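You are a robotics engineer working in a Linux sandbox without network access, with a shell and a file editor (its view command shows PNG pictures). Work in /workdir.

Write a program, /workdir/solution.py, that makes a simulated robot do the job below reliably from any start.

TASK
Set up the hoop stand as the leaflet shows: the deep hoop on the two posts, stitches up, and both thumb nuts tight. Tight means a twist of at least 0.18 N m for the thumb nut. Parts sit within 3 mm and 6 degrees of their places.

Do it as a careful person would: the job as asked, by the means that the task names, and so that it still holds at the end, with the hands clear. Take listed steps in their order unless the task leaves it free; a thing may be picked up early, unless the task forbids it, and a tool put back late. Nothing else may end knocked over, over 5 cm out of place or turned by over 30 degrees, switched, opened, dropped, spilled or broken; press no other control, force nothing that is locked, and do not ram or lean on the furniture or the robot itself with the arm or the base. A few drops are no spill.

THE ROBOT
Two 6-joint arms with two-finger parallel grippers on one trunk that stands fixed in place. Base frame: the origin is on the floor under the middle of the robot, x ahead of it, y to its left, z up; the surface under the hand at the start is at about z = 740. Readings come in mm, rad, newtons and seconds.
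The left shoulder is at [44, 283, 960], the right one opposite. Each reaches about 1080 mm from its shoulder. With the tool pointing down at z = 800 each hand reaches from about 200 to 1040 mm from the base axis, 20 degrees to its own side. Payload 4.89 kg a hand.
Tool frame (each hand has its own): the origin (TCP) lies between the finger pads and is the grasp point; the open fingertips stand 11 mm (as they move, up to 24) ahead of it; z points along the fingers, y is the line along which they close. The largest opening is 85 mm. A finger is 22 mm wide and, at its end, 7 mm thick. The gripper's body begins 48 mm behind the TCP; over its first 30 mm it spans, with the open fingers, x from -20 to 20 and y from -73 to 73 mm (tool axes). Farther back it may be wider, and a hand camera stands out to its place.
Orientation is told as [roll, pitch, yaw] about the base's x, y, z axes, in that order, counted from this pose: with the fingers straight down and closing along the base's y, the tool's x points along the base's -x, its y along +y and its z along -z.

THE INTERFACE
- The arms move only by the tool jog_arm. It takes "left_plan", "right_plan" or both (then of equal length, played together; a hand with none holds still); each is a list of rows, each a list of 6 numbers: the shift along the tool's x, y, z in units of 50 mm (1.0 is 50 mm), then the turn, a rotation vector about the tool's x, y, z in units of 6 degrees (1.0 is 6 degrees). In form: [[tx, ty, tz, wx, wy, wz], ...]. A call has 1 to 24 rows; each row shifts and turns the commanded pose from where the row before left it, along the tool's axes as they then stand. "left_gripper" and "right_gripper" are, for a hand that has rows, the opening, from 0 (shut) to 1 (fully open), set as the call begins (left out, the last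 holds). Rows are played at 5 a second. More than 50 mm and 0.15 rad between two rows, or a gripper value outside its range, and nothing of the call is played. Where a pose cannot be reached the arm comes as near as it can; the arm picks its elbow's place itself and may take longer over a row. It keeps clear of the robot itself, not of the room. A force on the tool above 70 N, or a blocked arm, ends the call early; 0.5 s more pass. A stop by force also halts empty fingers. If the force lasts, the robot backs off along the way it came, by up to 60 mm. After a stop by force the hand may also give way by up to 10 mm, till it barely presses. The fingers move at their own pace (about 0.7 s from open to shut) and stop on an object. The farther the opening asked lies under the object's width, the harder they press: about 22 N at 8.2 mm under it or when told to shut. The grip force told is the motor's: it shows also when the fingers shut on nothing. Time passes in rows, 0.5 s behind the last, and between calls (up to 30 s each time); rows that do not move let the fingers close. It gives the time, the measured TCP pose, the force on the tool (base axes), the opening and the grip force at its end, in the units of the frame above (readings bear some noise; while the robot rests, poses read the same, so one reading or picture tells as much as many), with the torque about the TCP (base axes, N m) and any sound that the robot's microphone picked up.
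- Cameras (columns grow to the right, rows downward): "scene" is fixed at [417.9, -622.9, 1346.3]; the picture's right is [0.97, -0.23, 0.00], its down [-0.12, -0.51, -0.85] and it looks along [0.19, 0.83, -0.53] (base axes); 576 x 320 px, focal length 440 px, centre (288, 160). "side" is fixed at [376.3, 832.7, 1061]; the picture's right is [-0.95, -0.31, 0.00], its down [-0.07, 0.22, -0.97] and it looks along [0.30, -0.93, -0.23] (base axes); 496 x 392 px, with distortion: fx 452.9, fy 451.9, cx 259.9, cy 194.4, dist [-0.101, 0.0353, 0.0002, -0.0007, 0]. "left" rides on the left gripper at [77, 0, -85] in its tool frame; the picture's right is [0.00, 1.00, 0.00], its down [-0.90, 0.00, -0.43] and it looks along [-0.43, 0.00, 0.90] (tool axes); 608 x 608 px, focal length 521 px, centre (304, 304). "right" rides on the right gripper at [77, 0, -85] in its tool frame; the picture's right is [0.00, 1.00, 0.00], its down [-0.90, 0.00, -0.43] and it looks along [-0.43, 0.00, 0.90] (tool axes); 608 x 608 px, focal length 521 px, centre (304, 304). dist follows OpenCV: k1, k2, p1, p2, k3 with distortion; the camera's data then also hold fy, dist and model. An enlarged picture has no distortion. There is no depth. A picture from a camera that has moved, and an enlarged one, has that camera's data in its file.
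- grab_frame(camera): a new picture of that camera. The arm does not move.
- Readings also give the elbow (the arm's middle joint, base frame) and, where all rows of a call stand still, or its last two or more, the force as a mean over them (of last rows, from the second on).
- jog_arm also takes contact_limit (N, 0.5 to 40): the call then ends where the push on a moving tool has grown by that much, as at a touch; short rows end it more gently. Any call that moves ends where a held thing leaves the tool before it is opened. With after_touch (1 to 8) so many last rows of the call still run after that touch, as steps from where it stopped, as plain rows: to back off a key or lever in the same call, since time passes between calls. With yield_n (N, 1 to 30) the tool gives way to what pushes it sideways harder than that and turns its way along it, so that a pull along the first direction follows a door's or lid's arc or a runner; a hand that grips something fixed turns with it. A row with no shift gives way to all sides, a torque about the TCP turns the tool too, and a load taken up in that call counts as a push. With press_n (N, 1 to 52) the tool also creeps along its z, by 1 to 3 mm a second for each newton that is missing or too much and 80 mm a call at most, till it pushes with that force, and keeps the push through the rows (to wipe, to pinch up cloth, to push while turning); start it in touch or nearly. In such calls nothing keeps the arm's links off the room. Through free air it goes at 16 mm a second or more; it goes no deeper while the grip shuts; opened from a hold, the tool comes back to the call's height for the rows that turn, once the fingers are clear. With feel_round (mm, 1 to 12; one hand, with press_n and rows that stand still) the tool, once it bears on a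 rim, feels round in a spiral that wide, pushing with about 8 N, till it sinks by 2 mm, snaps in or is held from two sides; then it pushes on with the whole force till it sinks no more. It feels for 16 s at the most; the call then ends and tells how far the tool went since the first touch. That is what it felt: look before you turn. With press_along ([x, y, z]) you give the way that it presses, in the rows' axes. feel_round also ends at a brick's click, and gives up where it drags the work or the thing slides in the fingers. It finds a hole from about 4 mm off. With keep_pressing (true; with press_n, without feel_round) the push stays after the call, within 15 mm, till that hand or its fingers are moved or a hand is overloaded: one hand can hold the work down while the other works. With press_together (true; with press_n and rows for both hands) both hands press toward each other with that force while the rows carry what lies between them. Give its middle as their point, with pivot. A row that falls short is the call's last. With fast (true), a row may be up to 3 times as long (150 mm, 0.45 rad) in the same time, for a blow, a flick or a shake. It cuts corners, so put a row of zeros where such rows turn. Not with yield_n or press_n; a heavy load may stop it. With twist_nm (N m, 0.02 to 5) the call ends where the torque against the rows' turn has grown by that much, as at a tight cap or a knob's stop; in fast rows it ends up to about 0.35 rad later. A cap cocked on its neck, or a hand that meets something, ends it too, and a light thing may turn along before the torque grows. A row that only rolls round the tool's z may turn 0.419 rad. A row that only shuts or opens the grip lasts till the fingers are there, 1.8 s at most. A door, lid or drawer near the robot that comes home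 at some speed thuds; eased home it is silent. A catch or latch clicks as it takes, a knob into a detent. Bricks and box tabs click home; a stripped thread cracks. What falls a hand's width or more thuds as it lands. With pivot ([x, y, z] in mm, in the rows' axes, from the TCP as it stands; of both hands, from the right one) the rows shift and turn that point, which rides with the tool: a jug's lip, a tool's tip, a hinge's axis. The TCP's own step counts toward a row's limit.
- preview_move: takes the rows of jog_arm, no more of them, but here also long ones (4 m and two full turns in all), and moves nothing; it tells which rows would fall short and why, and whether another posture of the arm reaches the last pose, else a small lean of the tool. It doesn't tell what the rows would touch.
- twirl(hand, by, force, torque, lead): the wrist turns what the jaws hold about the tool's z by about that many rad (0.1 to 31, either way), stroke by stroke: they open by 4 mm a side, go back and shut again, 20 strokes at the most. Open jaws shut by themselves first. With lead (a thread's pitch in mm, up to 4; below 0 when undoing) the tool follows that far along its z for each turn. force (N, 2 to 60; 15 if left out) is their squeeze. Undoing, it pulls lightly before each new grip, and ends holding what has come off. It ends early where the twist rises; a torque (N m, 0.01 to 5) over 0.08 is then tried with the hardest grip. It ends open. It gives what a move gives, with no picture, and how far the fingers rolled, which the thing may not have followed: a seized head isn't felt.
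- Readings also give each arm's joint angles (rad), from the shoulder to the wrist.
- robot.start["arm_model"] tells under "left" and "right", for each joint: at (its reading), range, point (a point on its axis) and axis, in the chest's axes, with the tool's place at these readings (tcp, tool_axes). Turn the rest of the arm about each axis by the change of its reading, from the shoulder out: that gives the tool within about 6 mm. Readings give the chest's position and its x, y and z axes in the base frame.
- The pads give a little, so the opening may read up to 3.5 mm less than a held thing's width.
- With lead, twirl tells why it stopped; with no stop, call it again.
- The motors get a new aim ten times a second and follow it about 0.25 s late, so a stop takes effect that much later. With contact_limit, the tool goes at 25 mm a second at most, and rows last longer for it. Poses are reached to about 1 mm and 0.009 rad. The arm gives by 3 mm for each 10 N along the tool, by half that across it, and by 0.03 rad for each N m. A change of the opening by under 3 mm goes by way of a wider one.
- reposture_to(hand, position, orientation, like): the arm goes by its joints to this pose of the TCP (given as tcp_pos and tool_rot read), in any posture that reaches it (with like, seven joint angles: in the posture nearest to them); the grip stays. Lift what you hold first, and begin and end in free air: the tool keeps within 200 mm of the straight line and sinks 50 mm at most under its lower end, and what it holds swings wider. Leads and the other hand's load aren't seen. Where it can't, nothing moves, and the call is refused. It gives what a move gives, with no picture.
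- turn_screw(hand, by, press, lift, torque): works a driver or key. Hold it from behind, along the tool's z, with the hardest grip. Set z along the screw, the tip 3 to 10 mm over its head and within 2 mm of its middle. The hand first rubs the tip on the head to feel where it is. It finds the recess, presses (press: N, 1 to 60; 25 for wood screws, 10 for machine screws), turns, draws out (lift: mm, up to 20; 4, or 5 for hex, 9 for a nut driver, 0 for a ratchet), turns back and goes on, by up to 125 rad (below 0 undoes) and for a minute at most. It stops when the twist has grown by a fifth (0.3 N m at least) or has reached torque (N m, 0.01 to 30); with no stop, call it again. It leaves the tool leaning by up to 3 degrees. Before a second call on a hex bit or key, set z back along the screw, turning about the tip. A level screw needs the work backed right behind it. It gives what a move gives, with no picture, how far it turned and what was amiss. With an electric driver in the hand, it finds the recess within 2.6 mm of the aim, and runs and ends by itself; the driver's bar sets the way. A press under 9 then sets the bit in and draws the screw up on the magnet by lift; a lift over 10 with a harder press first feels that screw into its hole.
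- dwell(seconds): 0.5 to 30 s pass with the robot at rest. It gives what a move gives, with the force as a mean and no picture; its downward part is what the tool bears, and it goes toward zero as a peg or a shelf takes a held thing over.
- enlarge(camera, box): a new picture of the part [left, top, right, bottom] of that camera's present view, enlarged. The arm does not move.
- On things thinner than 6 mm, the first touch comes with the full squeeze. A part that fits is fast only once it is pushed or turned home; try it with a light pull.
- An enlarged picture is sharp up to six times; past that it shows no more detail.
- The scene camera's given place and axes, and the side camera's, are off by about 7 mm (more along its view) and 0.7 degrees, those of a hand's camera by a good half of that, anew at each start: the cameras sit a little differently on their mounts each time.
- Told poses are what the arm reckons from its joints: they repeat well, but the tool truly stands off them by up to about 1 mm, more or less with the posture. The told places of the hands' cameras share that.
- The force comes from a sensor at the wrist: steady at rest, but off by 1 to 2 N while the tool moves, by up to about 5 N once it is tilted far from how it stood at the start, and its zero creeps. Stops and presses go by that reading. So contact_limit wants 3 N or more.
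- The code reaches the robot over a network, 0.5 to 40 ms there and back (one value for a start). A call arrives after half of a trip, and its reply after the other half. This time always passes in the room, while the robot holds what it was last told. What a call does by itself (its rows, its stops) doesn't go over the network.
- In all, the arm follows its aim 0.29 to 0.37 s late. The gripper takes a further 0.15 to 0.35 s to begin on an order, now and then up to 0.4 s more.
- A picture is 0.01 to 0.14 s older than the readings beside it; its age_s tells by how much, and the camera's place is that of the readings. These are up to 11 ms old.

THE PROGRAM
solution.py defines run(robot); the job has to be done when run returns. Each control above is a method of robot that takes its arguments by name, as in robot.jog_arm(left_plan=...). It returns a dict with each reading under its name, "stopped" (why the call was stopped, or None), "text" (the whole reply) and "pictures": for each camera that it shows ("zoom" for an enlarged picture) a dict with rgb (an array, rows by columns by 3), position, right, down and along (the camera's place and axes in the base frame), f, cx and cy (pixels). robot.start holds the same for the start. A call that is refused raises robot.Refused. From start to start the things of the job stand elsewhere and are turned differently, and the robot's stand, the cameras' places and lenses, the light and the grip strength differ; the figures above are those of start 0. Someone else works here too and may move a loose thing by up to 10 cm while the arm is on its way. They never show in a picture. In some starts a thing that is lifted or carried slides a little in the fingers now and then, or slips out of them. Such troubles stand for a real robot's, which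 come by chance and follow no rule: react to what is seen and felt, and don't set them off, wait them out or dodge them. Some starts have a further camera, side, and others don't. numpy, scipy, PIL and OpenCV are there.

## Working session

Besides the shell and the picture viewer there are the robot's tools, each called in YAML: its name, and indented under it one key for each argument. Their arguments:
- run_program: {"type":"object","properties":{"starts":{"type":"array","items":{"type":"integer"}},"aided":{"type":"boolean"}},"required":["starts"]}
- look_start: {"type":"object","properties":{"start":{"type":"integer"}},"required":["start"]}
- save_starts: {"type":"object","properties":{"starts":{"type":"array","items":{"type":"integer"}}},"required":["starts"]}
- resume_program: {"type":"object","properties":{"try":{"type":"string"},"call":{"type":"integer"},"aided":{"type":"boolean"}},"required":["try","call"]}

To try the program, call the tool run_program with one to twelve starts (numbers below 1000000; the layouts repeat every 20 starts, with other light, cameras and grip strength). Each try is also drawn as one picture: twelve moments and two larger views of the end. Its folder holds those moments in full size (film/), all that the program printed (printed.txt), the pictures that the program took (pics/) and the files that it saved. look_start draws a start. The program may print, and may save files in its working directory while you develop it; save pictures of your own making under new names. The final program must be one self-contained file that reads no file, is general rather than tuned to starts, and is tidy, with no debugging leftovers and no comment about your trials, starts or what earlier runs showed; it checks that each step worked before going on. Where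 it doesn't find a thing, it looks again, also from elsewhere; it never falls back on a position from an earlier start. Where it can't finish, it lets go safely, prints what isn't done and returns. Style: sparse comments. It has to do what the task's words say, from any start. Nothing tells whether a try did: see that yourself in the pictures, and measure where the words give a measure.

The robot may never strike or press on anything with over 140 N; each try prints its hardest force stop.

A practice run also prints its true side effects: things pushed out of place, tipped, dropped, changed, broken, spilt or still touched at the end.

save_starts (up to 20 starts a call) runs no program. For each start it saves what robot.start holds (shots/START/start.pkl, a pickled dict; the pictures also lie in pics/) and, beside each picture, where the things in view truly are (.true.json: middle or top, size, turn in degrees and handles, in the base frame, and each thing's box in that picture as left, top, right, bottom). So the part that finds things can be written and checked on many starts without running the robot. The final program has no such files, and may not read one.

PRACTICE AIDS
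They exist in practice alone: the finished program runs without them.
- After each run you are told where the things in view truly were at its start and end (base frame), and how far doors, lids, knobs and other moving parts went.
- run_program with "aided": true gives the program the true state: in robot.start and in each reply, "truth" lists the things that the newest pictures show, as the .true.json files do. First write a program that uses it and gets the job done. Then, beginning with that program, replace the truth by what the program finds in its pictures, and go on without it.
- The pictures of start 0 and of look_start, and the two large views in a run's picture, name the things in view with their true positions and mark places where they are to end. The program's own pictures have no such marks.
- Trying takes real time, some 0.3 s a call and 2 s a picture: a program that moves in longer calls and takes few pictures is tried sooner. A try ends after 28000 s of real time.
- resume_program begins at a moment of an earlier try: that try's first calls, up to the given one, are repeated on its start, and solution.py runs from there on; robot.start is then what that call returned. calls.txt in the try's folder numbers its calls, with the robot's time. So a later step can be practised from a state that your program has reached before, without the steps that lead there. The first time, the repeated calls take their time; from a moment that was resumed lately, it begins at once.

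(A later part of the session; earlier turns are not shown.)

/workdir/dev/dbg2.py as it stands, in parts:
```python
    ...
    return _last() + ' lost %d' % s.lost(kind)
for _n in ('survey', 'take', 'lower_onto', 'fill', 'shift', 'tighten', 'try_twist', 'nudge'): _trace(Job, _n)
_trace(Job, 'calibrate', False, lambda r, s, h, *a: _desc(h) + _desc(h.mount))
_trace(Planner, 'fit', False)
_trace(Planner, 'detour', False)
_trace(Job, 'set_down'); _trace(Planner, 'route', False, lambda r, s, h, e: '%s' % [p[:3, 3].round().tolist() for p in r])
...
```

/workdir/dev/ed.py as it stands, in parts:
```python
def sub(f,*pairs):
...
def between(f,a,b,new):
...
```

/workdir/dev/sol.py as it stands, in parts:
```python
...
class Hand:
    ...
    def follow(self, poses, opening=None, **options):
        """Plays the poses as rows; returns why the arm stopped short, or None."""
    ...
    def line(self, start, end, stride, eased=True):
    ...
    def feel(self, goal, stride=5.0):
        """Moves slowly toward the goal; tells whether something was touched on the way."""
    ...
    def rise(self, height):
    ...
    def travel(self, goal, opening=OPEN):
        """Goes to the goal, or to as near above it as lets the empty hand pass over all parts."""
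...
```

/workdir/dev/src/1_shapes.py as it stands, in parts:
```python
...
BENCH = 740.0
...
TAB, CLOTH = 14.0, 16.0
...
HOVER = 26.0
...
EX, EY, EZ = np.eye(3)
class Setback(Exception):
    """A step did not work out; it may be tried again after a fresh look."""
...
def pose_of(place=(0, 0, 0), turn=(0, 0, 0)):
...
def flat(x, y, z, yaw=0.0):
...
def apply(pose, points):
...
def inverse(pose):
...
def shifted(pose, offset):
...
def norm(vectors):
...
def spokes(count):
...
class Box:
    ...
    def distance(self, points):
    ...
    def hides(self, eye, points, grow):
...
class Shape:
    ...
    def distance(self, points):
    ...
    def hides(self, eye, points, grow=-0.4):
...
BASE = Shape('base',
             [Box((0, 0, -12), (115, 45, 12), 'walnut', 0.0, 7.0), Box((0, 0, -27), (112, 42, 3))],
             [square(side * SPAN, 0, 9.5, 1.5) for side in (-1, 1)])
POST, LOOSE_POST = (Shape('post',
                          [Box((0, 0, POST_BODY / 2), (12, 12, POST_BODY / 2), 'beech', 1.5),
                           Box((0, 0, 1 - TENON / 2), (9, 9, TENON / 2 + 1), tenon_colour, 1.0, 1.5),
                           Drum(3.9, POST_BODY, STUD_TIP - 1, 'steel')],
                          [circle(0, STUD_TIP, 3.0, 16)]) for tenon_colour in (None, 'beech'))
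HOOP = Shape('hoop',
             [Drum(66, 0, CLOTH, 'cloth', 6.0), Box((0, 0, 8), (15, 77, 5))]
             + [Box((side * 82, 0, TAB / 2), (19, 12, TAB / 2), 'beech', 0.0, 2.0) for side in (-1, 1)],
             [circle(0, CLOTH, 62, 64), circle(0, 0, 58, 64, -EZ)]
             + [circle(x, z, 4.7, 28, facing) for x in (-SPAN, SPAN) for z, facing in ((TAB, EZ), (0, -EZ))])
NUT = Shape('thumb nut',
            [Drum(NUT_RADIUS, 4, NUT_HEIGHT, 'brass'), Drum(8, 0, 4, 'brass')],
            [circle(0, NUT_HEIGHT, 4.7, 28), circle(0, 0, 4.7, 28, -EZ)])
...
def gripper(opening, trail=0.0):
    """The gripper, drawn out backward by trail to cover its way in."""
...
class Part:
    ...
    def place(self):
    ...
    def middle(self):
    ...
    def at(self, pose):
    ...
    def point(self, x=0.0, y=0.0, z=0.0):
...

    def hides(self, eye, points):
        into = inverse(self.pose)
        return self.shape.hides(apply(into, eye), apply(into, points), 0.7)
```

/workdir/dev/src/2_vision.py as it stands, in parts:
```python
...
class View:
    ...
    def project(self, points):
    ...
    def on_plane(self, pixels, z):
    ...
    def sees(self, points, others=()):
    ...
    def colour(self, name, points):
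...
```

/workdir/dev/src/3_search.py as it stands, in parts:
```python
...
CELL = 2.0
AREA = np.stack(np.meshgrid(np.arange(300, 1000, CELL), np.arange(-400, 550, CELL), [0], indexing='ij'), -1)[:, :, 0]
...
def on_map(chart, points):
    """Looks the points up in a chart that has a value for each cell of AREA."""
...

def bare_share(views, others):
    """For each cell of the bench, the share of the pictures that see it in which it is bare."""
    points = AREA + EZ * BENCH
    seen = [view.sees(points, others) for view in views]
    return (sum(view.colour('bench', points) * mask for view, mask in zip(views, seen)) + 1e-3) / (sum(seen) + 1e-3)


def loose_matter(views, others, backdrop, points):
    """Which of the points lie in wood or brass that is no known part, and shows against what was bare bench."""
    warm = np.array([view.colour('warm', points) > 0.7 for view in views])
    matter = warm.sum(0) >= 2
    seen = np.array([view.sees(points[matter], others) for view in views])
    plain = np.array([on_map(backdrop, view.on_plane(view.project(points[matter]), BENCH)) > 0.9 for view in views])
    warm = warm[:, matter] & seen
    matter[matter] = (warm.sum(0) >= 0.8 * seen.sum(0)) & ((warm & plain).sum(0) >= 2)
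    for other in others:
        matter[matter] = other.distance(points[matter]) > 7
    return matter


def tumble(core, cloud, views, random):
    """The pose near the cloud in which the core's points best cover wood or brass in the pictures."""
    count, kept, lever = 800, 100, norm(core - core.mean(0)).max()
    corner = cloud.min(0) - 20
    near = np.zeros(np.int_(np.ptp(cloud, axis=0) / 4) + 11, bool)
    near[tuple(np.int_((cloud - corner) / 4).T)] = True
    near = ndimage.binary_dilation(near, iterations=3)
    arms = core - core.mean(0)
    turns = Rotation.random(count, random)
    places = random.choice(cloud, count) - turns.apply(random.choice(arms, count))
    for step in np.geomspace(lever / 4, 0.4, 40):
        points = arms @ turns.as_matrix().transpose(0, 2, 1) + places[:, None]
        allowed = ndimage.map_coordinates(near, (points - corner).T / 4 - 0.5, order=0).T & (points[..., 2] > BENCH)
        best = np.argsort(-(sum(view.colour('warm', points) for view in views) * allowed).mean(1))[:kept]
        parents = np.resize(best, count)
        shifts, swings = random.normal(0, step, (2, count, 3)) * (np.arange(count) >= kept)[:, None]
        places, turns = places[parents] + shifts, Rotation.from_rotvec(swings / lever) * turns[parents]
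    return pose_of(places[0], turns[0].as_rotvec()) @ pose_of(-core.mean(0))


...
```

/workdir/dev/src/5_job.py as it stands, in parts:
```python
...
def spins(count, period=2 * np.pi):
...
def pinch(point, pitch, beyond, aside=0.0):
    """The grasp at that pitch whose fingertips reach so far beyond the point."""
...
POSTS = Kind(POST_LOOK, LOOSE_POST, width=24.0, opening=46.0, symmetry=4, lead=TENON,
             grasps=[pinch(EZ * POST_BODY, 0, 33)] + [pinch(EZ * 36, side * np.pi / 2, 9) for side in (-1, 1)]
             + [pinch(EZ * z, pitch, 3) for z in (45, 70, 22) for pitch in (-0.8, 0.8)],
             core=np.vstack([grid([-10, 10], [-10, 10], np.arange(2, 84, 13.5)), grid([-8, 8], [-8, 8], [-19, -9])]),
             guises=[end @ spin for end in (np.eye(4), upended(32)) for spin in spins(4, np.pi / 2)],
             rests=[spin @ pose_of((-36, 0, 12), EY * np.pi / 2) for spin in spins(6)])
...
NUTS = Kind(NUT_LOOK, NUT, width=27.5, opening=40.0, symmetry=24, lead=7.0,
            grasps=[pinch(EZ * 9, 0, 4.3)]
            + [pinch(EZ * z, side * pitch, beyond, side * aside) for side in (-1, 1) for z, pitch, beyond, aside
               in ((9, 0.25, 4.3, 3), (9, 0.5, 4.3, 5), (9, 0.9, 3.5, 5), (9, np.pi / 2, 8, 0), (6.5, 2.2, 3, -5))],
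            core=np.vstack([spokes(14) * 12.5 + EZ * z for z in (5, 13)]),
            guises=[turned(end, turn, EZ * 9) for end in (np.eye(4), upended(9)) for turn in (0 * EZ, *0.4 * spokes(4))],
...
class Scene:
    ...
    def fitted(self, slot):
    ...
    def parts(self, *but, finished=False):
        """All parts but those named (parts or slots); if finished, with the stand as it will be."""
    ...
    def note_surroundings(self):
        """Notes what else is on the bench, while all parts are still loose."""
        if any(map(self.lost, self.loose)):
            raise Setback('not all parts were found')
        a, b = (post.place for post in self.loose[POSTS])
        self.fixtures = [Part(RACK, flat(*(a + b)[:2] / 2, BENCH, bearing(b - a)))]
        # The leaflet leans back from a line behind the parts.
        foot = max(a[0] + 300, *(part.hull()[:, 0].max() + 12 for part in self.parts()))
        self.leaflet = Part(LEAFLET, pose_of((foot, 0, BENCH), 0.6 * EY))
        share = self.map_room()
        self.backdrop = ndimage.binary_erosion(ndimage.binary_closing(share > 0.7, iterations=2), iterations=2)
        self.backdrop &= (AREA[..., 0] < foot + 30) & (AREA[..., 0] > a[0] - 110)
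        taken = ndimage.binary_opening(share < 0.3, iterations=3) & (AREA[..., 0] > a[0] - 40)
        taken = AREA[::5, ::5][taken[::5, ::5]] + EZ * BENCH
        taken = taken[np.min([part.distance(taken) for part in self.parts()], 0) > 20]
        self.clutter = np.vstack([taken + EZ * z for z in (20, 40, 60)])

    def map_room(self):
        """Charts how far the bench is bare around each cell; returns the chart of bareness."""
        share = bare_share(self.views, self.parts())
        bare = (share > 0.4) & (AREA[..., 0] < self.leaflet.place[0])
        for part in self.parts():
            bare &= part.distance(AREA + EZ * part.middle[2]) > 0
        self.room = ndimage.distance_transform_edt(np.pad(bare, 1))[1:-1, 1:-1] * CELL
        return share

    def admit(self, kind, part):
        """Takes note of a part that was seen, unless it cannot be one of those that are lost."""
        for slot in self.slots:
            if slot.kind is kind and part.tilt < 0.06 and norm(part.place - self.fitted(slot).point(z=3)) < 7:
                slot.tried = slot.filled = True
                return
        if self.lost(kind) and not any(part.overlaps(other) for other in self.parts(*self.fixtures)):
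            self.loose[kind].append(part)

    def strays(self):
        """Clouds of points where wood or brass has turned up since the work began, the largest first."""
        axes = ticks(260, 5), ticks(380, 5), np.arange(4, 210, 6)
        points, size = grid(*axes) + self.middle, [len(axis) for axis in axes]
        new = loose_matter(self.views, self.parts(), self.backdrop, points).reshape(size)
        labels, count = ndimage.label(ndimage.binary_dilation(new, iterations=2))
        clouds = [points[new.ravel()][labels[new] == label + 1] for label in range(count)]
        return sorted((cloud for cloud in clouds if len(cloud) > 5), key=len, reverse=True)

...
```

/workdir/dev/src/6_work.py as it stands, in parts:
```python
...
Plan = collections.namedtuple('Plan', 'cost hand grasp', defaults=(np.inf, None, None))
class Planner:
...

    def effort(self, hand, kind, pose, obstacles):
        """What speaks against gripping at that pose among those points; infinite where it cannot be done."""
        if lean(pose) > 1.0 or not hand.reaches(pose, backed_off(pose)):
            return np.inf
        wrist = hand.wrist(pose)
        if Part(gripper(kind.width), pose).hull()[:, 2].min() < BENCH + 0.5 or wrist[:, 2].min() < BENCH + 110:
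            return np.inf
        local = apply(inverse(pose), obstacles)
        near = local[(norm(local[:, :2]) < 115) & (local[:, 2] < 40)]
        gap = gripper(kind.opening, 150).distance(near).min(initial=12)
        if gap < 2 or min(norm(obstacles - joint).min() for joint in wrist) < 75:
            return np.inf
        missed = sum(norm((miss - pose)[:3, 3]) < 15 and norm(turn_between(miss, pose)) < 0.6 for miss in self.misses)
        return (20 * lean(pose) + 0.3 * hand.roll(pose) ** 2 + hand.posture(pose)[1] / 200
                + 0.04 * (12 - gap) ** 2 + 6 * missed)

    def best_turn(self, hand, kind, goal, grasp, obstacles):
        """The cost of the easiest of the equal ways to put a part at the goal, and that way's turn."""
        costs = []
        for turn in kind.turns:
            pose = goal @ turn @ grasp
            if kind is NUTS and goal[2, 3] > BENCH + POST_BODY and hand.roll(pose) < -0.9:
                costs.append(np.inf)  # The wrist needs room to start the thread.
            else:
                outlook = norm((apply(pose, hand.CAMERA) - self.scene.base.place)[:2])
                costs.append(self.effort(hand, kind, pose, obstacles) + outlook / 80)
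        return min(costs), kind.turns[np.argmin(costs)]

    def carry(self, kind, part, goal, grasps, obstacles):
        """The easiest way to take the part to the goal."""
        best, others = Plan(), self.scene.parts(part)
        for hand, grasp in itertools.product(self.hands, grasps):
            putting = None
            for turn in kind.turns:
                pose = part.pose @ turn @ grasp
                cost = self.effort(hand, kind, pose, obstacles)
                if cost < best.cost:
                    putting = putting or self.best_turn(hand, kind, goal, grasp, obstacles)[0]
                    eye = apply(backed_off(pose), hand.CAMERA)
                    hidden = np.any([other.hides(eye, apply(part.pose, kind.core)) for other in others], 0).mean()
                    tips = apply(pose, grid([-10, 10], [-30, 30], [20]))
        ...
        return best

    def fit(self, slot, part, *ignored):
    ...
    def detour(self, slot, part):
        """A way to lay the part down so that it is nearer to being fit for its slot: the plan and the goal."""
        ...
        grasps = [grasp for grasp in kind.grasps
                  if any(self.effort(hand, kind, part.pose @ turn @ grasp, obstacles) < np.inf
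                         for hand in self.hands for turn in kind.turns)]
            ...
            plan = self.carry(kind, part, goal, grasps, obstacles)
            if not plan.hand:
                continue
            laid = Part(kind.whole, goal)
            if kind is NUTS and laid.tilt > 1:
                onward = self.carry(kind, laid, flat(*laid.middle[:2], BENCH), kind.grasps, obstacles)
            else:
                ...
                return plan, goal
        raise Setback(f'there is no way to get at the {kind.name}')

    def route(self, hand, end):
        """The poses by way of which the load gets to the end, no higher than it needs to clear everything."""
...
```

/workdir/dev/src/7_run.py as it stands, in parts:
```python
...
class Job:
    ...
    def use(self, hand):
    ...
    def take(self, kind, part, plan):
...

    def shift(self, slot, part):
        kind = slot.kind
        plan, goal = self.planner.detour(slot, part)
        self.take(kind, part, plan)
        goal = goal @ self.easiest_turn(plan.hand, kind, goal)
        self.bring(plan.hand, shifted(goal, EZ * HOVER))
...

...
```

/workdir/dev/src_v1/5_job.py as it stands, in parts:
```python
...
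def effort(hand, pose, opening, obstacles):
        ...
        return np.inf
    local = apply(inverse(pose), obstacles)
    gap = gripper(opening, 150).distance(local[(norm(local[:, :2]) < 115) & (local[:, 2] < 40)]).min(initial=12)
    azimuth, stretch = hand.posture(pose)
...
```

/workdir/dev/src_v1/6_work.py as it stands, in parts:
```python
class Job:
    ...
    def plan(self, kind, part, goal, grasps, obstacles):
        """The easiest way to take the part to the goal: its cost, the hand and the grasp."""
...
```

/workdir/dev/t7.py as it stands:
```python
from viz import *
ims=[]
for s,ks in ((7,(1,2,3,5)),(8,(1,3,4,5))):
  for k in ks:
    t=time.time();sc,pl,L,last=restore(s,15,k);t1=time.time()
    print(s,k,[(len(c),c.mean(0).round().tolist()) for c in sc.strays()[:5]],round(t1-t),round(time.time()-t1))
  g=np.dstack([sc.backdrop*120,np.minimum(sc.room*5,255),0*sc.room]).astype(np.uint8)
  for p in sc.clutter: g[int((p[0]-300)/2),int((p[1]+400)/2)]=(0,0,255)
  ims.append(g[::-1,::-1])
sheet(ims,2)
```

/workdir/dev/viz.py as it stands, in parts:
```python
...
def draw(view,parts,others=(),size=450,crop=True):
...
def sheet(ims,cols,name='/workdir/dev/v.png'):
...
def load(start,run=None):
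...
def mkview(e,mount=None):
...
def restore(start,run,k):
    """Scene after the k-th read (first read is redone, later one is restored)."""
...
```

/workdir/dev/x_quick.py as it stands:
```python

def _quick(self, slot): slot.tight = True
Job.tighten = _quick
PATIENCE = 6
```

View /workdir/dev/v.png

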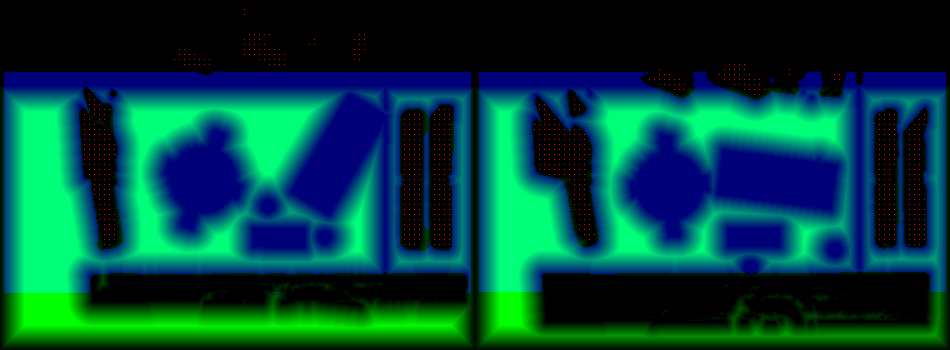

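```bash
cd /workdir/dev; python3 - <<'E'
from ed import *
sub('1_shapes.py','''    def hides(self, eye, points):
        into = inverse(self.pose)
        return self.shape.hides(apply(into, eye), apply(into, points), 0.7)''','''    def hides(self, eye, points, grow=0.7):
        into = inverse(self.pose)
        return self.shape.hides(apply(into, eye), apply(into, points), grow)''')
between('3_search.py','def bare_share','def tumble','''def bare_share(views, others):
    """For each cell of the bench, the share of the pictures that see it in which it is bare."""
    points = AREA + EZ * BENCH
    seen = [view.sees(points, others) for view in views]
    return sum(view.colour('bench', points) * mask for view, mask in zip(views, seen)) / np.maximum(sum(seen), 1)


def stands_out(view, others, backdrop, points):
    """Which of the points are seen against the base, the cloth or what was bare bench."""
    pixels = view.project(points)
    behind = view.on_plane(pixels, BENCH)
    plain = on_map(backdrop, behind) > 0.9
    for part in others:
        if part.shape is not BASE:
            plain &= ~part.hides(view.eye, behind, 4.0)
    for cloth in (part.point(z=CLOTH) for part in others if part.shape is HOOP):
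        plain |= norm(view.on_plane(pixels, cloth[2]) - cloth) < 57
    return plain


def loose_matter(views, others, backdrop, points):
    """Which of the points, going by the pictures, lie in wood or brass that is none of the known parts."""
    warm = np.array([view.colour('warm', points) > 0.7 for view in views])
    matter = warm.sum(0) >= 2
    seen = np.array([view.sees(points[matter], others) for view in views])
    plain = np.array([stands_out(view, others, backdrop, points[matter]) for view in views])
    warm = warm[:, matter] & seen
    matter[matter] = (warm.sum(0) >= 0.8 * seen.sum(0)) & ((warm & plain).sum(0) >= 2)
    for other in others:
        matter[matter] = other.distance(points[matter]) > 5
    return matter


''')
sub('5_job.py','''        share = self.map_room()
        self.backdrop = ndimage.binary_erosion(ndimage.binary_closing(share > 0.7, iterations=2), iterations=2)
        self.backdrop &= (AREA[..., 0] < foot + 30) & (AREA[..., 0] > a[0] - 110)
        taken = ndimage.binary_opening(share < 0.3, iterations=3) & (AREA[..., 0] > a[0] - 40)
        taken = AREA[::5, ::5][taken[::5, ::5]] + EZ * BENCH
        taken = taken[np.min([part.distance(taken) for part in self.parts()], 0) > 20]
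        self.clutter = np.vstack([taken + EZ * z for z in (20, 40, 60)])
''','''        share = np.maximum(bare_share(self.views, self.parts()), self.covered(20))
        self.backdrop = ndimage.binary_erosion(ndimage.binary_closing(share > 0.8, iterations=2), iterations=2)
        self.backdrop &= AREA[..., 0] < foot + 30
        taken = ndimage.binary_opening(share < 0.3, iterations=3) & (AREA[..., 0] > a[0] - 40) & (AREA[..., 0] < foot)
        self.clutter = np.vstack([AREA[::5, ::5][taken[::5, ::5]] + EZ * (BENCH + z) for z in (20, 40, 60)])
''')
between('5_job.py','    def map_room','    def admit','''    def covered(self, margin):
        return np.any([part.distance(AREA + EZ * part.middle[2]) < margin for part in self.parts()], 0)

    def map_room(self):
        """Charts how far the bench is bare around each cell."""
        bare = (bare_share(self.views, self.parts()) > 0.4) & ~self.covered(1) & (AREA[..., 0] < self.leaflet.place[0])
        self.room = ndimage.distance_transform_edt(bare) * CELL

''')
E
sed -i 's/t1=time.time()$/sc.map_room();t1=time.time()/' t7.py; sh build.sh; export OMP_NUM_THREADS=1; python3 t7.py
```

```text
7 1 [(908, [575.0, -52.0, 769.0]), (11, [616.0, 169.0, 764.0]), (10, [671.0, 159.0, 765.0]), (8, [620.0, 111.0, 764.0])] 5 2
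7 2 [(982, [573.0, -53.0, 775.0]), (557, [645.0, -78.0, 829.0]), (20, [671.0, 151.0, 767.0]), (13, [616.0, 169.0, 765.0]), (8, [620.0, 111.0, 764.0])] 5 2
7 3 [(911, [576.0, -52.0, 769.0]), (11, [616.0, 169.0, 764.0]), (10, [670.0, 158.0, 765.0]), (7, [616.0, 111.0, 764.0])] 5 2
7 5 [(848, [577.0, -53.0, 766.0]), (36, [659.0, -211.0, 867.0]), (9, [614.0, 168.0, 764.0]), (7, [616.0, 111.0, 764.0]), (6, [670.0, 161.0, 763.0])] 5 3
8 1 [(11, [642.0, 188.0, 765.0]), (9, [794.0, -105.0, 767.0]), (8, [590.0, 173.0, 764.0]), (7, [615.0, 122.0, 765.0]), (7, [662.0, 158.0, 768.0])] 5 3
8 3 [(12, [640.0, 189.0, 764.0]), (10, [792.0, -104.0, 772.0]), (8, [615.0, 122.0, 764.0]), (8, [662.0, 159.0, 770.0]), (7, [590.0, 174.0, 764.0])] 5 2
8 4 [(28, [443.0, 6.0, 760.0]), (24, [797.0, -123.0, 772.0]), (9, [589.0, 170.0, 763.0]), (8, [646.0, 188.0, 764.0]), (6, [616.0, 121.0, 763.0])] 5 3
8 5 [(14, [642.0, 190.0, 765.0]), (12, [590.0, 173.0, 767.0]), (10, [615.0, 121.0, 765.0]), (10, [793.0, -104.0, 770.0])] 5 3
```

```bash
cd /workdir/dev; python3 - <<'E'
from ed import *
sub('5_job.py','if len(cloud) > 5','if len(cloud) > 20')
sub('6_work.py','def effort(self, hand, kind, pose, obstacles)','def effort(self, hand, opening, pose, obstacles)',
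'Part(gripper(kind.width), pose)','Part(gripper(min(opening, 26)), pose)','gripper(kind.opening, 150)','gripper(opening, 150)',
'self.effort(hand, kind, pose, obstacles) + outlook','self.effort(hand, kind.opening, pose, obstacles) + outlook',
'cost = self.effort(hand, kind, pose, obstacles)\n','cost = self.effort(hand, kind.opening, pose, obstacles)\n',
'self.effort(hand, kind, part.pose','self.effort(hand, kind.opening, part.pose',
'''        raise Setback(f'there is no way to get at the {kind.name}')
''','''        return Plan(), None

    def drag(self, kind, part):
        """A way to slide a wedged part into the open under shut fingertips: the hand, its pose and the shift."""
        scene, hull = self.scene, part.hull()
        walls = scene.parts(part, *scene.loose[NUTS])

        def gap(offset):
            return min(wall.distance(hull + offset).min() for wall in walls)

        def room(offset):
            return np.minimum(on_map(scene.room, hull + offset), 40).mean()

        offsets = [offset for offset in (*30 * spokes(24), *60 * spokes(24)) if room(offset) > 3
                   and all(gap(share * offset) > min(gap(0), 0) - 2 for share in (0.25, 0.5, 0.75, 1))]
        top = np.r_[part.middle[:2], hull[norm((hull - part.middle)[:, :2]) < 6, 2].max()]
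        poses = [shifted(spin @ pinch(EZ * 4, pitch, 0, 16 * pitch), top) for spin in spins(12) for pitch in (0, 0.6)]
        obstacles = scene.obstacles(part)
        options = [(self.effort(hand, 0, pose, obstacles), hand, pose) for hand in self.hands for pose in poses]
        cost, hand, pose = min(options, key=lambda option: option[0])
        if cost == np.inf or not offsets:
            raise Setback(f'there is no way to get at the {kind.name}')
        return hand, pose, max(offsets, key=room)
''')
sub('7_run.py','''        self.take(kind, part, plan)
        goal = goal @''','''        if not plan.hand:
            self.drag(kind, part)
            raise Setback(f'the {kind.name} had to be slid clear')
        self.take(kind, part, plan)
        goal = goal @''',
'''    def shift(self''','''    def drag(self, kind, part):
        hand, pose, offset = self.planner.drag(kind, part)
        self.use(hand)
        hand.travel(pose, 0)
        if hand.feel(pose @ pose_of(-EZ * 8)) or hand.feel(shifted(pose, -EZ * 16), 1.0):
            hand.follow(hand.line(hand.aim, shifted(hand.aim, offset), 4.0), press_n=5.0)
        hand.rise(self.rig.headroom)

    def shift(self''')
E
sed -i "s/'nudge')/'drag')/; s/^_trace(Planner, 'detour', False)/_trace(Planner, 'detour', False); _trace(Planner, 'drag', False)/" dbg2.py
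sh build.sh; cat > t8.py <<'E'
from viz import *
sc,pl,L,last=restore(7,15,3)
P=Part(LOOSE_POST,pose_of((557.5,-83.3,752),Rotation.from_euler('xyz',[-1.571,0,-0.578]).as_rotvec()));sc.loose[POSTS].append(P);sc.map_room()
t=time.time();print(pl.detour(sc.slots[1],P),time.time()-t)
h,p,o=pl.drag(POSTS,P);print(h.side,p,o,time.time()-t)
Q=P.at(shifted(P.pose,o));sc.loose[POSTS][:]=[Q];print(pl.fit(sc.slots[1],Q),time.time()-t);print(pl.detour(sc.slots[1],Q),time.time()-t)
sc,pl,L,last=restore(7,15,0);sc.map_room()
for sl in sc.slots:
    t=time.time();plan,part=min(((pl.fit(sl,p),p) for p in sc.loose[sl.kind]),key=lambda x:x[0].cost)
    h=plan.hand;sc.loose[sl.kind].remove(part)
    if not h: print('none');continue
    h.hold=Part(sl.kind.whole,inverse(plan.grasp));h.aim=part.pose@plan.grasp
    g=sc.fitted(sl).pose;c,turn=pl.best_turn(h,sl.kind,g,plan.grasp,sc.obstacles());t1=time.time()
    print(h.side,h.aim[:3,3],[p[:3,3].round().tolist() for p in pl.route(h,shifted(g@turn,EZ*(sl.kind.lead+HOVER))@plan.grasp)],round(t1-t,1),round(time.time()-t1,1));sl.filled=True
E
export OMP_NUM_THREADS=1; python3 t8.py
```

```text
(Plan(cost=inf, hand=None, grasp=None), None) 0.04713606834411621
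right [[ -0.87   0.50   0.00 580.72]
 [  0.50   0.87   0.00 -47.70]
 [  0.00   0.00  -1.00 791.43]
 [  0.00   0.00   0.00   1.00]] [-30.00 -51.96   0.00] 0.4171864986419678
Plan(cost=inf, hand=None, grasp=None) 0.45399951934814453
(Plan(cost=inf, hand=None, grasp=None), None) 0.4957849979400635
right [523.85 -37.60 835.57] [[524.0, -38.0, 876.0], [524.0, -38.0, 876.0], [766.0, -174.0, 891.0], [766.0, -174.0, 891.0]] 0.3 0.4
right [523.96  18.42 835.49] [[524.0, 18.0, 875.0], [524.0, 18.0, 875.0], [615.0, -84.0, 891.0], [615.0, -84.0, 891.0]] 0.2 0.1
left [560.84 169.76 766.16] [[561.0, 170.0, 806.0], [621.0, 170.0, 806.0], [619.0, -87.0, 959.0], [619.0, -87.0, 929.0]] 0.0 1.0
right [ 524.43 -101.00  768.21] [[524.0, -101.0, 888.0], [524.0, -101.0, 888.0], [766.0, -174.0, 960.0], [766.0, -174.0, 930.0]] 0.7 6.8
right [586.79  12.94 768.16] [[587.0, 13.0, 858.0], [587.0, 13.0, 858.0], [615.0, -84.0, 930.0], [615.0, -84.0, 930.0]] 0.4 2.1
```

```bash
cd /workdir/dev; python3 - <<'E'
from ed import *
sub('6_work.py','for offset in (*30 * spokes(24), *60 * spokes(24)) if room','for offset in np.kron([[30], [60], [90]], spokes(36)) if room',
'max(offsets, key=room)','max(offsets, key=lambda offset: room(offset) - norm(offset) / 10)')
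E
sh build.sh dev/dbg.py dev/dbg2.py dev/x_quick.py dev/x_drop.py; sed -i 's/^PATIENCE = 6/PATIENCE = 5/' ../solution.py x_quick.py
```

```text
(no output)
```

run_program:
  starts: [9,10,11,12]
  aided: true

```text
start 9: the program ran to its end; ended at 658 s after 290 calls; force stops 0; side effects: none; picture: runs/016_start9/film.png
truly, at the start (base frame, mm): hoop stand base middle [525.0, -53.0, 755.0], turned 17.0 degrees; square post middle [425.0, 118.0, 803.0], turned -90.0 degrees; square post middle [425.0, 62.0, 803.0], turned -90.0 degrees; deep embroidery hoop middle [563.0, 221.0, 748.0], turned -7.0 degrees; thumb nut middle [551.0, 76.0, 747.0], turned 67.0 degrees; thumb nut middle [683.0, 6.0, 747.0], turned 40.0 degrees; notched arm middle [540.0, -227.0, 750.0], turned 180.0 degrees; notched arm middle [540.0, -169.0, 750.0], turned -180.0 degrees; red tape gun middle [564.0, 452.0, 769.0], turned 10.0 degrees; bearing ring middle [415.0, -310.0, 745.0], turned -90.0 degrees; swift foot middle [585.0, -395.0, 789.0], turned -90.0 degrees; bearing ring middle [415.0, -380.0, 745.0], turned -90.0 degrees; hoop stand leaflet middle [819.0, 111.0, 873.0], turned -90.0 degrees; swift knob middle [415.0, -453.0, 752.0], turned -90.0 degrees; skein swift leaflet middle [834.0, -375.0, 873.0], turned -90.0 degrees
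truly, at the end (base frame, mm): hoop stand base middle [527.0, -55.0, 755.0], turned 15.0 degrees; square post middle [442.0, -78.0, 813.0], turned -167.0 degrees; square post middle [612.0, -32.0, 813.0], turned -77.0 degrees; deep embroidery hoop middle [525.0, -50.0, 863.0], turned 16.0 degrees; thumb nut middle [612.0, -32.0, 883.0], turned 21.0 degrees; thumb nut middle [442.0, -78.0, 883.0], turned -67.0 degrees; swift peg middle [435.0, -575.0, 786.0], turned -90.0 degrees; swift peg middle [485.0, -575.0, 786.0], turned -90.0 degrees; swift peg middle [535.0, -575.0, 786.0], turned -90.0 degrees; swift knob middle [415.0, -453.0, 752.0], turned -90.0 degrees; swift peg middle [585.0, -575.0, 786.0], turned -90.0 degrees; bearing ring middle [415.0, -380.0, 745.0], turned -90.0 degrees; red tape gun middle [564.0, 452.0, 769.0], turned 10.0 degrees; brown carton right bottom flap middle [440.0, 630.0, 744.0], turned to -0.0 degrees (shut 90.0, open 0.0); swift foot middle [585.0, -395.0, 789.0], turned -90.0 degrees; bearing ring middle [415.0, -310.0, 745.0], turned -90.0 degrees
truly, parts that move: brown carton right bottom flap turns from 90 (shut) to 0 (open) degrees: -0 at the start, -0 to -0 on the way, -0 at the end; brown carton back bottom flap turns from 90 (shut) to 0 (open) degrees: 0 at the start, 0 to 0 on the way, 0 at the end; brown carton right wall turns from 90 (shut) to 0 (open) degrees: 2 at the start, 2 to 2 on the way, 2 at the end; brown carton back wall turns from 90 (shut) to 0 (open) degrees: 178 at the start, 178 to 178 on the way, 178 at the end; brown carton back top flap turns from 90 (shut) to 0 (open) degrees: 0 at the start, 0 to 0 on the way, 0 at the end; brown carton front bottom flap turns from 90 (shut) to 0 (open) degrees: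 0 at the start, 0 to 0 on the way, 0 at the end
Setback: the left hand was made to drop it.
Setback: the post does not sit in the fingers as it should.
The hoop stand is set up.

start 10: the program ran to its end; ended at 530 s after 238 calls; force stops 0; side effects: none; picture: runs/016_start10/film.png
truly, at the start (base frame, mm): hoop stand base middle [707.0, -86.0, 755.0], turned 84.0 degrees; square post middle [525.0, 18.0, 803.0], turned -90.0 degrees; square post middle [525.0, -38.0, 803.0], turned -90.0 degrees; deep embroidery hoop middle [656.0, 151.0, 748.0], turned 6.0 degrees; thumb nut middle [533.0, -111.0, 747.0], turned 11.0 degrees; thumb nut middle [504.0, 95.0, 747.0], turned 68.0 degrees; red tape gun middle [664.0, 352.0, 769.0], turned 10.0 degrees; bearing ring middle [515.0, -410.0, 745.0], turned -90.0 degrees; notched arm middle [640.0, -327.0, 750.0], turned -180.0 degrees; notched arm middle [640.0, -269.0, 750.0], turned -180.0 degrees; bearing ring middle [515.0, -480.0, 745.0], turned -90.0 degrees; swift foot middle [685.0, -495.0, 789.0], turned -90.0 degrees; swift knob middle [515.0, -553.0, 752.0], turned -90.0 degrees; hoop stand leaflet middle [913.0, 27.0, 873.0], turned -89.0 degrees; swift peg middle [535.0, -675.0, 786.0], turned -90.0 degrees; swift peg middle [585.0, -675.0, 786.0], turned -90.0 degrees
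truly, at the end (base frame, mm): hoop stand base middle [707.0, -86.0, 755.0], turned 84.0 degrees; square post middle [717.0, 1.0, 813.0], turned -96.0 degrees; square post middle [697.0, -174.0, 813.0], turned 84.0 degrees; deep embroidery hoop middle [656.0, -87.0, 777.0], turned -9.0 degrees; thumb nut middle [533.0, -111.0, 747.0], turned 11.0 degrees; thumb nut middle [504.0, 95.0, 747.0], turned 68.0 degrees; bearing ring middle [515.0, -480.0, 745.0], turned -90.0 degrees; swift knob middle [515.0, -553.0, 752.0], turned -90.0 degrees; bearing ring middle [515.0, -410.0, 745.0], turned -90.0 degrees; brown carton back bottom flap middle [536.0, 560.0, 751.0], turned to 0.0 degrees (shut 90.0, open 0.0); swift peg middle [535.0, -675.0, 786.0], turned -90.0 degrees; swift peg middle [585.0, -675.0, 786.0], turned -90.0 degrees; brown carton back wall middle [620.0, 560.0, 751.0], turned to 178.0 degrees (shut 90.0, open 0.0); swift peg middle [635.0, -675.0, 786.0], turned -90.0 degrees; swift foot middle [685.0, -495.0, 789.0], turned -90.0 degrees; notched arm middle [640.0, -327.0, 750.0], turned -180.0 degrees
truly, parts that move: brown carton back bottom flap turns from 90 (shut) to 0 (open) degrees: 0 at the start, 0 to 0 on the way, 0 at the end; brown carton back wall turns from 90 (shut) to 0 (open) degrees: 178 at the start, 178 to 178 on the way, 178 at the end; brown carton left bottom flap turns from 90 (shut) to 0 (open) degrees: 0 at the start, 0 to 0 on the way, 0 at the end; brown carton back top flap turns from 90 (shut) to 0 (open) degrees: 0 at the start, 0 to 0 on the way, 0 at the end; brown carton left wall turns from 90 (shut) to 0 (open) degrees: 2 at the start, 2 to 2 on the way, 2 at the end; brown carton right top flap turns from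 90 (shut) to 0 (open) degrees: -0 at the start, -0 to -0 on the way, -0 at the end
Setback: the left hand was made to drop it.
Setback: the base was not found.
Setback: the base was not found.
Setback: the hoop had to be slid clear.
Setback: the base was not found.
Not done: a hoop is not in its place.
Not done: a thumb nut is not in its place.
Not done: a thumb nut is not in its place.

start 11: the program ran to its end; ended at 1037 s after 436 calls; force stops 0; side effects: hs hoop was dropped, not set down; hs nut1 was dropped, not set down; picture: runs/016_start11/film.png
truly, at the start (base frame, mm): hoop stand base middle [664.0, 16.0, 755.0], turned 131.0 degrees; square post middle [475.0, 118.0, 803.0], turned -90.0 degrees; square post middle [475.0, 62.0, 803.0], turned -90.0 degrees; deep embroidery hoop middle [634.0, 257.0, 748.0], turned 9.0 degrees; thumb nut middle [517.0, 131.0, 747.0], turned 18.0 degrees; thumb nut middle [448.0, -120.0, 747.0], turned 62.0 degrees; notched arm middle [590.0, -169.0, 750.0], turned -180.0 degrees; notched arm middle [590.0, -227.0, 750.0], turned 180.0 degrees; red tape gun middle [614.0, 452.0, 769.0], turned 10.0 degrees; bearing ring middle [465.0, -310.0, 745.0], turned -90.0 degrees; bearing ring middle [465.0, -380.0, 745.0], turned -90.0 degrees; swift foot middle [635.0, -395.0, 789.0], turned -90.0 degrees; brown carton right wall middle [570.0, 630.0, 744.0], turned to 2.0 degrees (shut 90.0, open 0.0); brown carton right top flap middle [650.0, 630.0, 744.0], turned to -0.0 degrees (shut 90.0, open 0.0); brown carton right bottom flap middle [490.0, 630.0, 744.0], turned to -0.0 degrees (shut 90.0, open 0.0)
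truly, at the end (base frame, mm): hoop stand base middle [664.0, 16.0, 755.0], turned 131.0 degrees; square post middle [606.0, 83.0, 813.0], turned 41.0 degrees; square post middle [721.0, -51.0, 813.0], turned -49.0 degrees; deep embroidery hoop middle [660.0, 12.0, 861.0], turned -50.0 degrees; thumb nut middle [704.0, -38.0, 876.0], turned -30.0 degrees; thumb nut middle [773.0, -224.0, 747.0], turned -54.0 degrees; swift peg middle [485.0, -575.0, 786.0], turned -90.0 degrees; swift peg middle [535.0, -575.0, 786.0], turned -90.0 degrees; swift knob middle [465.0, -453.0, 752.0], turned -90.0 degrees; swift peg middle [585.0, -575.0, 786.0], turned -90.0 degrees; bearing ring middle [465.0, -380.0, 745.0], turned -90.0 degrees; swift peg middle [635.0, -575.0, 786.0], turned -90.0 degrees; bearing ring middle [465.0, -310.0, 745.0], turned -90.0 degrees; red tape gun middle [614.0, 452.0, 769.0], turned 10.0 degrees; swift foot middle [635.0, -395.0, 789.0], turned -90.0 degrees; notched arm middle [590.0, -227.0, 750.0], turned 180.0 degrees
truly, parts that move: brown carton right wall turns from 90 (shut) to 0 (open) degrees: 2 at the start, 2 to 2 on the way, 2 at the end; brown carton right top flap turns from 90 (shut) to 0 (open) degrees: -0 at the start, -0 to -0 on the way, -0 at the end; brown carton right bottom flap turns from 90 (shut) to 0 (open) degrees: -0 at the start, -0 to -0 on the way, -0 at the end; brown carton back bottom flap turns from 90 (shut) to 0 (open) degrees: 0 at the start, 0 to 0 on the way, 0 at the end; brown carton back wall turns from 90 (shut) to 0 (open) degrees: 178 at the start, 178 to 178 on the way, 178 at the end; brown carton back top flap turns from 90 (shut) to 0 (open) degrees: 0 at the start, 0 to 0 on the way,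 0 at the end
Setback: the left hand was made to drop it.
Setback: the left hand was made to drop it.
Setback: the hoop is not where it was.
Setback: the left hand was made to drop it.
Setback: the hoop had to be slid clear.
Setback: the left hand was made to drop it.
Setback: the left hand was made to drop it.
Setback: a thumb nut was not found.
Setback: a thumb nut was not found.
Setback: a thumb nut was not found.
Not done: a thumb nut is not in its place.
Not done: a thumb nut is not in its place.

start 12: the program ran to its end; ended at 941 s after 411 calls; force stops 0; side effects: none; picture: runs/016_start12/film.png
truly, at the start (base frame, mm): hoop stand base middle [658.0, 51.0, 755.0], turned -85.0 degrees; square post middle [575.0, 118.0, 803.0], turned -90.0 degrees; square post middle [575.0, 62.0, 803.0], turned -90.0 degrees; deep embroidery hoop middle [708.0, 260.0, 748.0], turned -1.0 degrees; thumb nut middle [813.0, -44.0, 747.0], turned -14.0 degrees; thumb nut middle [557.0, -16.0, 747.0], turned -27.0 degrees; notched arm middle [690.0, -169.0, 750.0], turned -180.0 degrees; notched arm middle [690.0, -227.0, 750.0], turned 180.0 degrees; bearing ring middle [565.0, -310.0, 745.0], turned -90.0 degrees; red tape gun middle [714.0, 452.0, 769.0], turned 10.0 degrees; bearing ring middle [565.0, -380.0, 745.0], turned -90.0 degrees; swift knob middle [565.0, -453.0, 752.0], turned -90.0 degrees; swift foot middle [735.0, -395.0, 789.0], turned -90.0 degrees
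truly, at the end (base frame, mm): hoop stand base middle [658.0, 51.0, 755.0], turned -85.0 degrees; square post middle [651.0, 139.0, 813.0], turned 3.0 degrees; square post middle [665.0, -37.0, 813.0], turned -87.0 degrees; deep embroidery hoop middle [663.0, 52.0, 863.0], turned -86.0 degrees; thumb nut middle [651.0, 139.0, 883.0], turned -77.0 degrees; thumb nut middle [665.0, -37.0, 883.0], turned 43.0 degrees; swift peg middle [585.0, -575.0, 786.0], turned -90.0 degrees; swift knob middle [565.0, -453.0, 752.0], turned -90.0 degrees; swift peg middle [635.0, -575.0, 786.0], turned -90.0 degrees; bearing ring middle [565.0, -380.0, 745.0], turned -90.0 degrees; bearing ring middle [565.0, -310.0, 745.0], turned -90.0 degrees; swift peg middle [685.0, -575.0, 786.0], turned -90.0 degrees; brown carton right bottom flap middle [590.0, 630.0, 744.0], turned to -0.0 degrees (shut 90.0, open 0.0); brown carton back bottom flap middle [586.0, 660.0, 751.0], turned to 0.0 degrees (shut 90.0, open 0.0); swift peg middle [735.0, -575.0, 786.0], turned -90.0 degrees; brown carton right wall middle [670.0, 630.0, 744.0], turned to 2.0 degrees (shut 90.0, open 0.0)
truly, parts that move: brown carton right bottom flap turns from 90 (shut) to 0 (open) degrees: -0 at the start, -0 to -0 on the way, -0 at the end; brown carton back bottom flap turns from 90 (shut) to 0 (open) degrees: 0 at the start, 0 to 0 on the way, 0 at the end; brown carton right wall turns from 90 (shut) to 0 (open) degrees: 2 at the start, 2 to 2 on the way, 2 at the end; brown carton back wall turns from 90 (shut) to 0 (open) degrees: 178 at the start, 178 to 178 on the way, 178 at the end
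Setback: the left hand was made to drop it.
Setback: the left hand was stopped in row 15 (left hand): the held thing left the tool; the commanded pose is now the measured one.
Setback: the left hand was stopped in row 1 (left hand): the held thing left the tool; the commanded pose is now the measured one.
Setback: the thumb nut did not stay in its place.
The hoop stand is set up.
```

```bash
cd /workdir; cat > dev/lg <<'E'
#!/bin/sh
grep -v -e '^  #' -e '^  view' -e '^< track' -e '^< watch' -e '^> survey' -e '^> fill' -e '^< holds' -e 'lower_onto  ' -e '^< lower' -e '^< calib' -e '^> identify' -e '^< fit' -e '^< route' -e 'made to drop' -e '^> shift' -e '^> set_down' -e '^> drag' -e '^> try' /workdir/runs/$1/log.txt | sed -e 's/^< read .* filled/< read/' -e 's/\.0\([],]\)/\1/g' -e 's/, /,/g' -e 's/ r\[-\?0,-\?0,[^]]*\]//g' -e 's/ z\[-\?0,-\?0,-1\]//g' -e 's/; the commanded pose.*//' | cut -c1-${2:-200}
E
for s in 9 10 11 12; do echo == $s; dev/lg 016_start$s; done
```

```text
== 9
< read 00000 TRUE  (25 s)
> take  post p[424,118.5,760.1] (8.413,left,[0,0,75.4])
> take  post p[424.3,62.4,760] (7.741,left,[0,0,75.4])
!! DROP post [477.9  36.  879.5]
< read 10000 TRUE  (26 s)
> take  post p[456.3,45.3,760.1] (7.160,left,[0,0,75.4])
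!! watch_load the post does not sit in the fingers as it should v44 p[631.5,-21.1,830.3] r[-0.261,0.005,1.861] [0.2 nan 0.7]
< read 10000 TRUE post [582,-4,782] y-28 t90 (23 s)
< strays (936@[576,-6,801]) 936@[576,-6,801] 
< identify  v57 p[551.7,-34.5,782] r[-1.322,-1.563,-0.996] [0.86  nan 0.97] lost 0 (6 s)
> take  post p[551.4,-35,782.1] r[-2.318,-1.571,0] (43.822,left,[14.7,-0,59.2] z[-0.72,0,-0.7])
> take  hoop h[561.2,216.5,739.8] (10.861,left,[83,-0,25.9])
> take  thumb nut t[682.1,6.4,740] (7.798,right,[0,0,28.1])
> take  thumb nut t[550.2,76.7,740] (6.531,left,[0,0,28.1])
< read 11111 TRUE  (9 s)
== 10
< read 00000 TRUE  (25 s)
> take  post p[524.3,-37.5,760] (8.938,right,[0,0,75.4])
> take  post p[524.7,18.6,760] (8.864,right,[0,0,75.4])
> take  hoop h[655.4,147,740] (12.478,left,[-83,0,25.9])
!! DROP hoop [677.2  34.5 926.3]
!! read the base was not found 
!! read the base was not found 
< read 11000 TRUE hoop [656,-87,777] y-9 t162 (13 s)
< strays (1653@[660,-86,783],21@[555,-22,899]) 1653@[660,-86,783] 21@[555,-22,899] 
< identify  v74 h[655,-81,785] r[-3.127,-0.319,-0.16] [0.95 0.99 0.98] lost 0 (5 s)
< detour ((inf,None,None),None)  
< drag (right,[657.8,-81.4,814.8],[-77.9423,-45,0])  
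!! shift the hoop had to be slid clear 
!! read the base was not found 
== 11
< read 00000 TRUE  (25 s)
> take  post p[474.8,61.9,760] (8.330,left,[0,0,75.4])
> take  post p[474.6,118,760] (9.730,left,[0,0,75.4])
!! DROP post [544.   99.5 883.9]
< read 10000 TRUE  (26 s)
> take  post p[528.1,103.3,760] (7.590,left,[0,0,75.4])
!! DROP post [546.1  97.7 878.8]
< read 10000 TRUE  (23 s)
> take  post p[534.2,101.7,760] (7.514,left,[0,0,75.4])
> take  hoop h[634.4,252.5,739.7] (11.082,left,[-83,0,25.9])
!! take the hoop is not where it was v59 h[638.3,247.2,739.7] [0.11 0.11 0.5 ]
< read 11000 TRUE  (15 s)
> take  hoop h[561.9,306.2,739.2] (10.625,left,[-83,0,25.9])
!! DROP hoop [ 596.   102.4 1011.4]
< read 11000 TRUE hoop [689,147,764] y-66 t167 (17 s)
< strays (1921@[692,145,766]) 1921@[692,145,766] 
< identify  v82 h[695.3,150.4,769.5] r[-2.922,0.065,1.997] [0.97 1.   0.99] lost 0 (6 s)
< detour ((inf,None,None),None)  
< drag (left,[694.4,149.5,799.6],[-68.944,57.8509,0])  
!! shift the hoop had to be slid clear 
< read 11000 TRUE hoop [636,194,748] y-65 t180 (18 s)
> take  hoop h[640.1,196.5,740.8] (11.641,left,[83,-0,25.9])
> take  thumb nut t[516.3,131,739.9] (6.172,left,[0,0,28.1])
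!! DROP thumb nut [720.4 -50.9 958.6]
< read 11100 TRUE hoop [659,13,861] y-50 t180 (9 s)
< strays (125@[697,-8,892]) 125@[697,-8,892] 
< identify  v110 t[708.8,26.8,879] r[1.113,-0.579,2.132] [0.44  nan 0.02] lost 1 (4 s)
> take  thumb nut t[448.1,-120.4,740] (6.777,left,[0,0,28.1])
!! DROP thumb nut [722.5 -51.8 928.2]
< read 11100 TRUE hoop [660,12,861] y-50 t180; nut [773,-224,747] y-54 t180 (9 s)
< strays (89@[697,-8,889]) 89@[697,-8,889] 
< identify  v125 t[710.6,18.6,874.4] r[0.864,0.719,1.132] [0.46  nan 0.02] lost 2 (4 s)
!! fill a thumb nut was not found 
< read 11100 TRUE hoop [660,12,861] y-50 t180; nut [773,-224,747] y-54 t180 (9 s)
< strays (57@[710,19,902]) 57@[710,19,902] 
< identify  v138 t[722.5,9.8,882.9] r[-2.42,-0.006,1.451] [0.32 0.46 0.35] lost 2 (4 s)
!! fill a thumb nut was not found 
< read 11100 TRUE hoop [660,12,861] y-50 t180; nut [773,-224,747] y-54 t180 (9 s)
< strays (186@[694,-0,899]) 186@[694,-0,899] 
< identify  v151 t[709.9,16.7,875.2] r[-0.989,0.502,-1.194] [0.43  nan 0.04] lost 2 (4 s)
!! fill a thumb nut was not found 
== 12
< read 00000 TRUE  (24 s)
> take  post p[574.6,62.3,759.9] (9.110,left,[0,0,75.4])
> take  post p[574.5,118.2,760.1] (10.285,left,[0,0,75.4])
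!! DROP post [610.4 127.7 882.2]
< read 10000 TRUE post [651,107,782] y-10 t90 (25 s)
< strays (855@[634,109,799]) 855@[634,109,799] 
< identify  v46 p[608.1,110.2,781.4] r[-1.568,0.007,-1.638] [0.82  nan 0.99] lost 0 (6 s)
< detour ((14.882,left,[-0,-14.4,36] z[0,1,-0]),[800.1,106.1,752] z[-0.5,-0.87,0])  
> take  post p[607.7,110.2,781.7] r[-1.571,0,-1.638] (14.882,left,[-0,-14.4,36] z[0,1,-0])
!! shift the left hand was stopped in row 15 (left hand): the held thing left the tool
< read 10000 TRUE post [755,76,752] y-95 t90 (21 s)
< strays (782@[753,86,762]) 782@[753,86,762] 
< identify  v61 p[758.1,119.2,751.5] r[1.568,-0.029,-0.091] [0.89  nan 0.92] lost 0 (6 s)
< detour ((10.101,right,[0,14.4,36] z[-0,-1,-0]),[820.1,66.1,752] z[-0.5,-0.87,0])  
> take  post p[758.3,119.3,752] r[1.571,-0,-0.091] (10.101,right,[0,14.4,36] z[-0,-1,-0])
> take  post p[820.1,66.1,752] r[1.571,0,-0.524] (43.233,right,[0,14.7,36.2] z[-0,-0.72,-0.7])
< detour ((7.386,left,[0,0,28.1]),[582.1,-65.1,740] z[0,0,1])  
> take  thumb nut t[556.5,-16.2,740] (7.386,left,[0,0,28.1])
!! shift the left hand was stopped in row 1 (left hand): the held thing left the tool
< read 11000 TRUE  (18 s)
< detour ((7.380,left,[0,0,28.1]),[582.1,-65.1,740] z[0,0,1])  
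> take  thumb nut t[556,-16.2,740] (7.380,left,[0,0,28.1])
> take  hoop h[707.6,255.4,739.8] (11.821,left,[-83,0,25.9])
> take  thumb nut t[582.1,-65.1,740] (7.826,left,[0,0,28.1])
> take  thumb nut t[812.5,-43.5,740] (7.962,right,[0,0,28.1])
!! fill the thumb nut did not stay in its place 
< read 11111 TRUE  (9 s)
< read 11111 TRUE  (9 s)
```

```bash
cd /workdir/dev; grep -h '< route' ../runs/016_start*/log.txt | sed 's/.*\] \[\[/[[/; s/\.0//g' | awk 'NR<=22'; grep -B3 'did not stay' ../runs/016_start12/log.txt | cut -c1-200; python3 - <<'E'
from viz import *
L=load(11,16);M=load(9,16);N=load(10,16)
H=Part(HOOP,flat(640.1,196.5,740,2.0));U=Part(HOOP,flat(634.4,252.5,740,0.157))
T=Part(NUT,flat(773,-224,740))
ims=[draw(mkview(L[i]),[H],size=350) for i in (87,90)]+[draw(mkview(L[i]),[U],size=350) for i in (20,24)]
ims+=[draw(mkview(L[125]),[],size=350),draw(mkview(M[44]),[],size=350),draw(mkview(M[43]),[],size=350),draw(mkview(N[52]),[],size=350)]
sheet(ims,4)
E
```

```text
[[526, -37, 875], [526, -37, 875], [698, -173, 891], [698, -173, 891]] 
[[525, 19, 875], [525, 19, 875], [716, 2, 891], [716, 2, 891]] 
[[573, 138, 916], [573, 138, 916], [717, -3, 929], [717, -3, 929]] 
[[475, 62, 875], [475, 62, 875], [721, -50, 891], [721, -50, 891]] 
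[[475, 118, 875], [475, 118, 875], [607, 83, 891], [607, 83, 891]] 
[[529, 103, 875], [529, 103, 875], [606, 83, 891], [606, 83, 891]] 
[[536, 101, 875], [536, 101, 875], [606, 83, 891], [606, 83, 891]] 
[[481, 294, 805], [481, 294, 805], [610, 79, 1039], [610, 79, 929]] 
[[606, 271, 917], [606, 271, 917], [610, 79, 928], [610, 79, 928]] 
[[518, 131, 858], [458, 131, 858], [721, -51, 960], [721, -51, 930]] (5 s)
[[449, -120, 808], [449, -120, 808], [722, -51, 960], [722, -51, 930]] 
[[575, 62, 875], [575, 62, 875], [665, -36, 891], [665, -36, 891]] 
[[575, 118, 875], [575, 118, 875], [651, 139, 891], [651, 139, 891]] 
[[644, 108, 836], [644, 108, 836], [782, 75, 792], [782, 75, 792]] 
[[755, 84, 806], [755, 84, 806], [802, 35, 792], [802, 35, 792]] 
[[788, 10, 795], [818, 62, 795], [636, 138, 882], [636, 138, 852]] 
[[556, -16, 808], [496, -16, 808], [582, -65, 794], [582, -65, 794]] 
[[556, -16, 808], [496, -16, 808], [582, -65, 794], [582, -65, 794]] 
[[625, 257, 916], [625, 257, 916], [651, 134, 929], [651, 134, 929]] (4 s)
[[582, -66, 808], [522, -66, 808], [665, -36, 959], [665, -36, 929]] 
[[812, -43, 858], [872, -43, 858], [650, 139, 960], [650, 139, 930]] (6 s)
[[425, 118, 876], [485, 118, 876], [440, -77, 892], [440, -77, 892]] 
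  #374 jog_arm r 3 {} t 849.4 [648.2, 138.9, 935.3] [0.003, 0.007, -0.749] F [0.2, -0.2, -1.8] T [0.03, 0.01, -0.02] w 40.8 0.0  
  view 107 right
< holds False v107 t[650.5, 139.5, 875.8] r[-0.0, 0.0, 1.652] [0.97 0.5  0.78] 
!! fill the thumb nut did not stay in its place 
```

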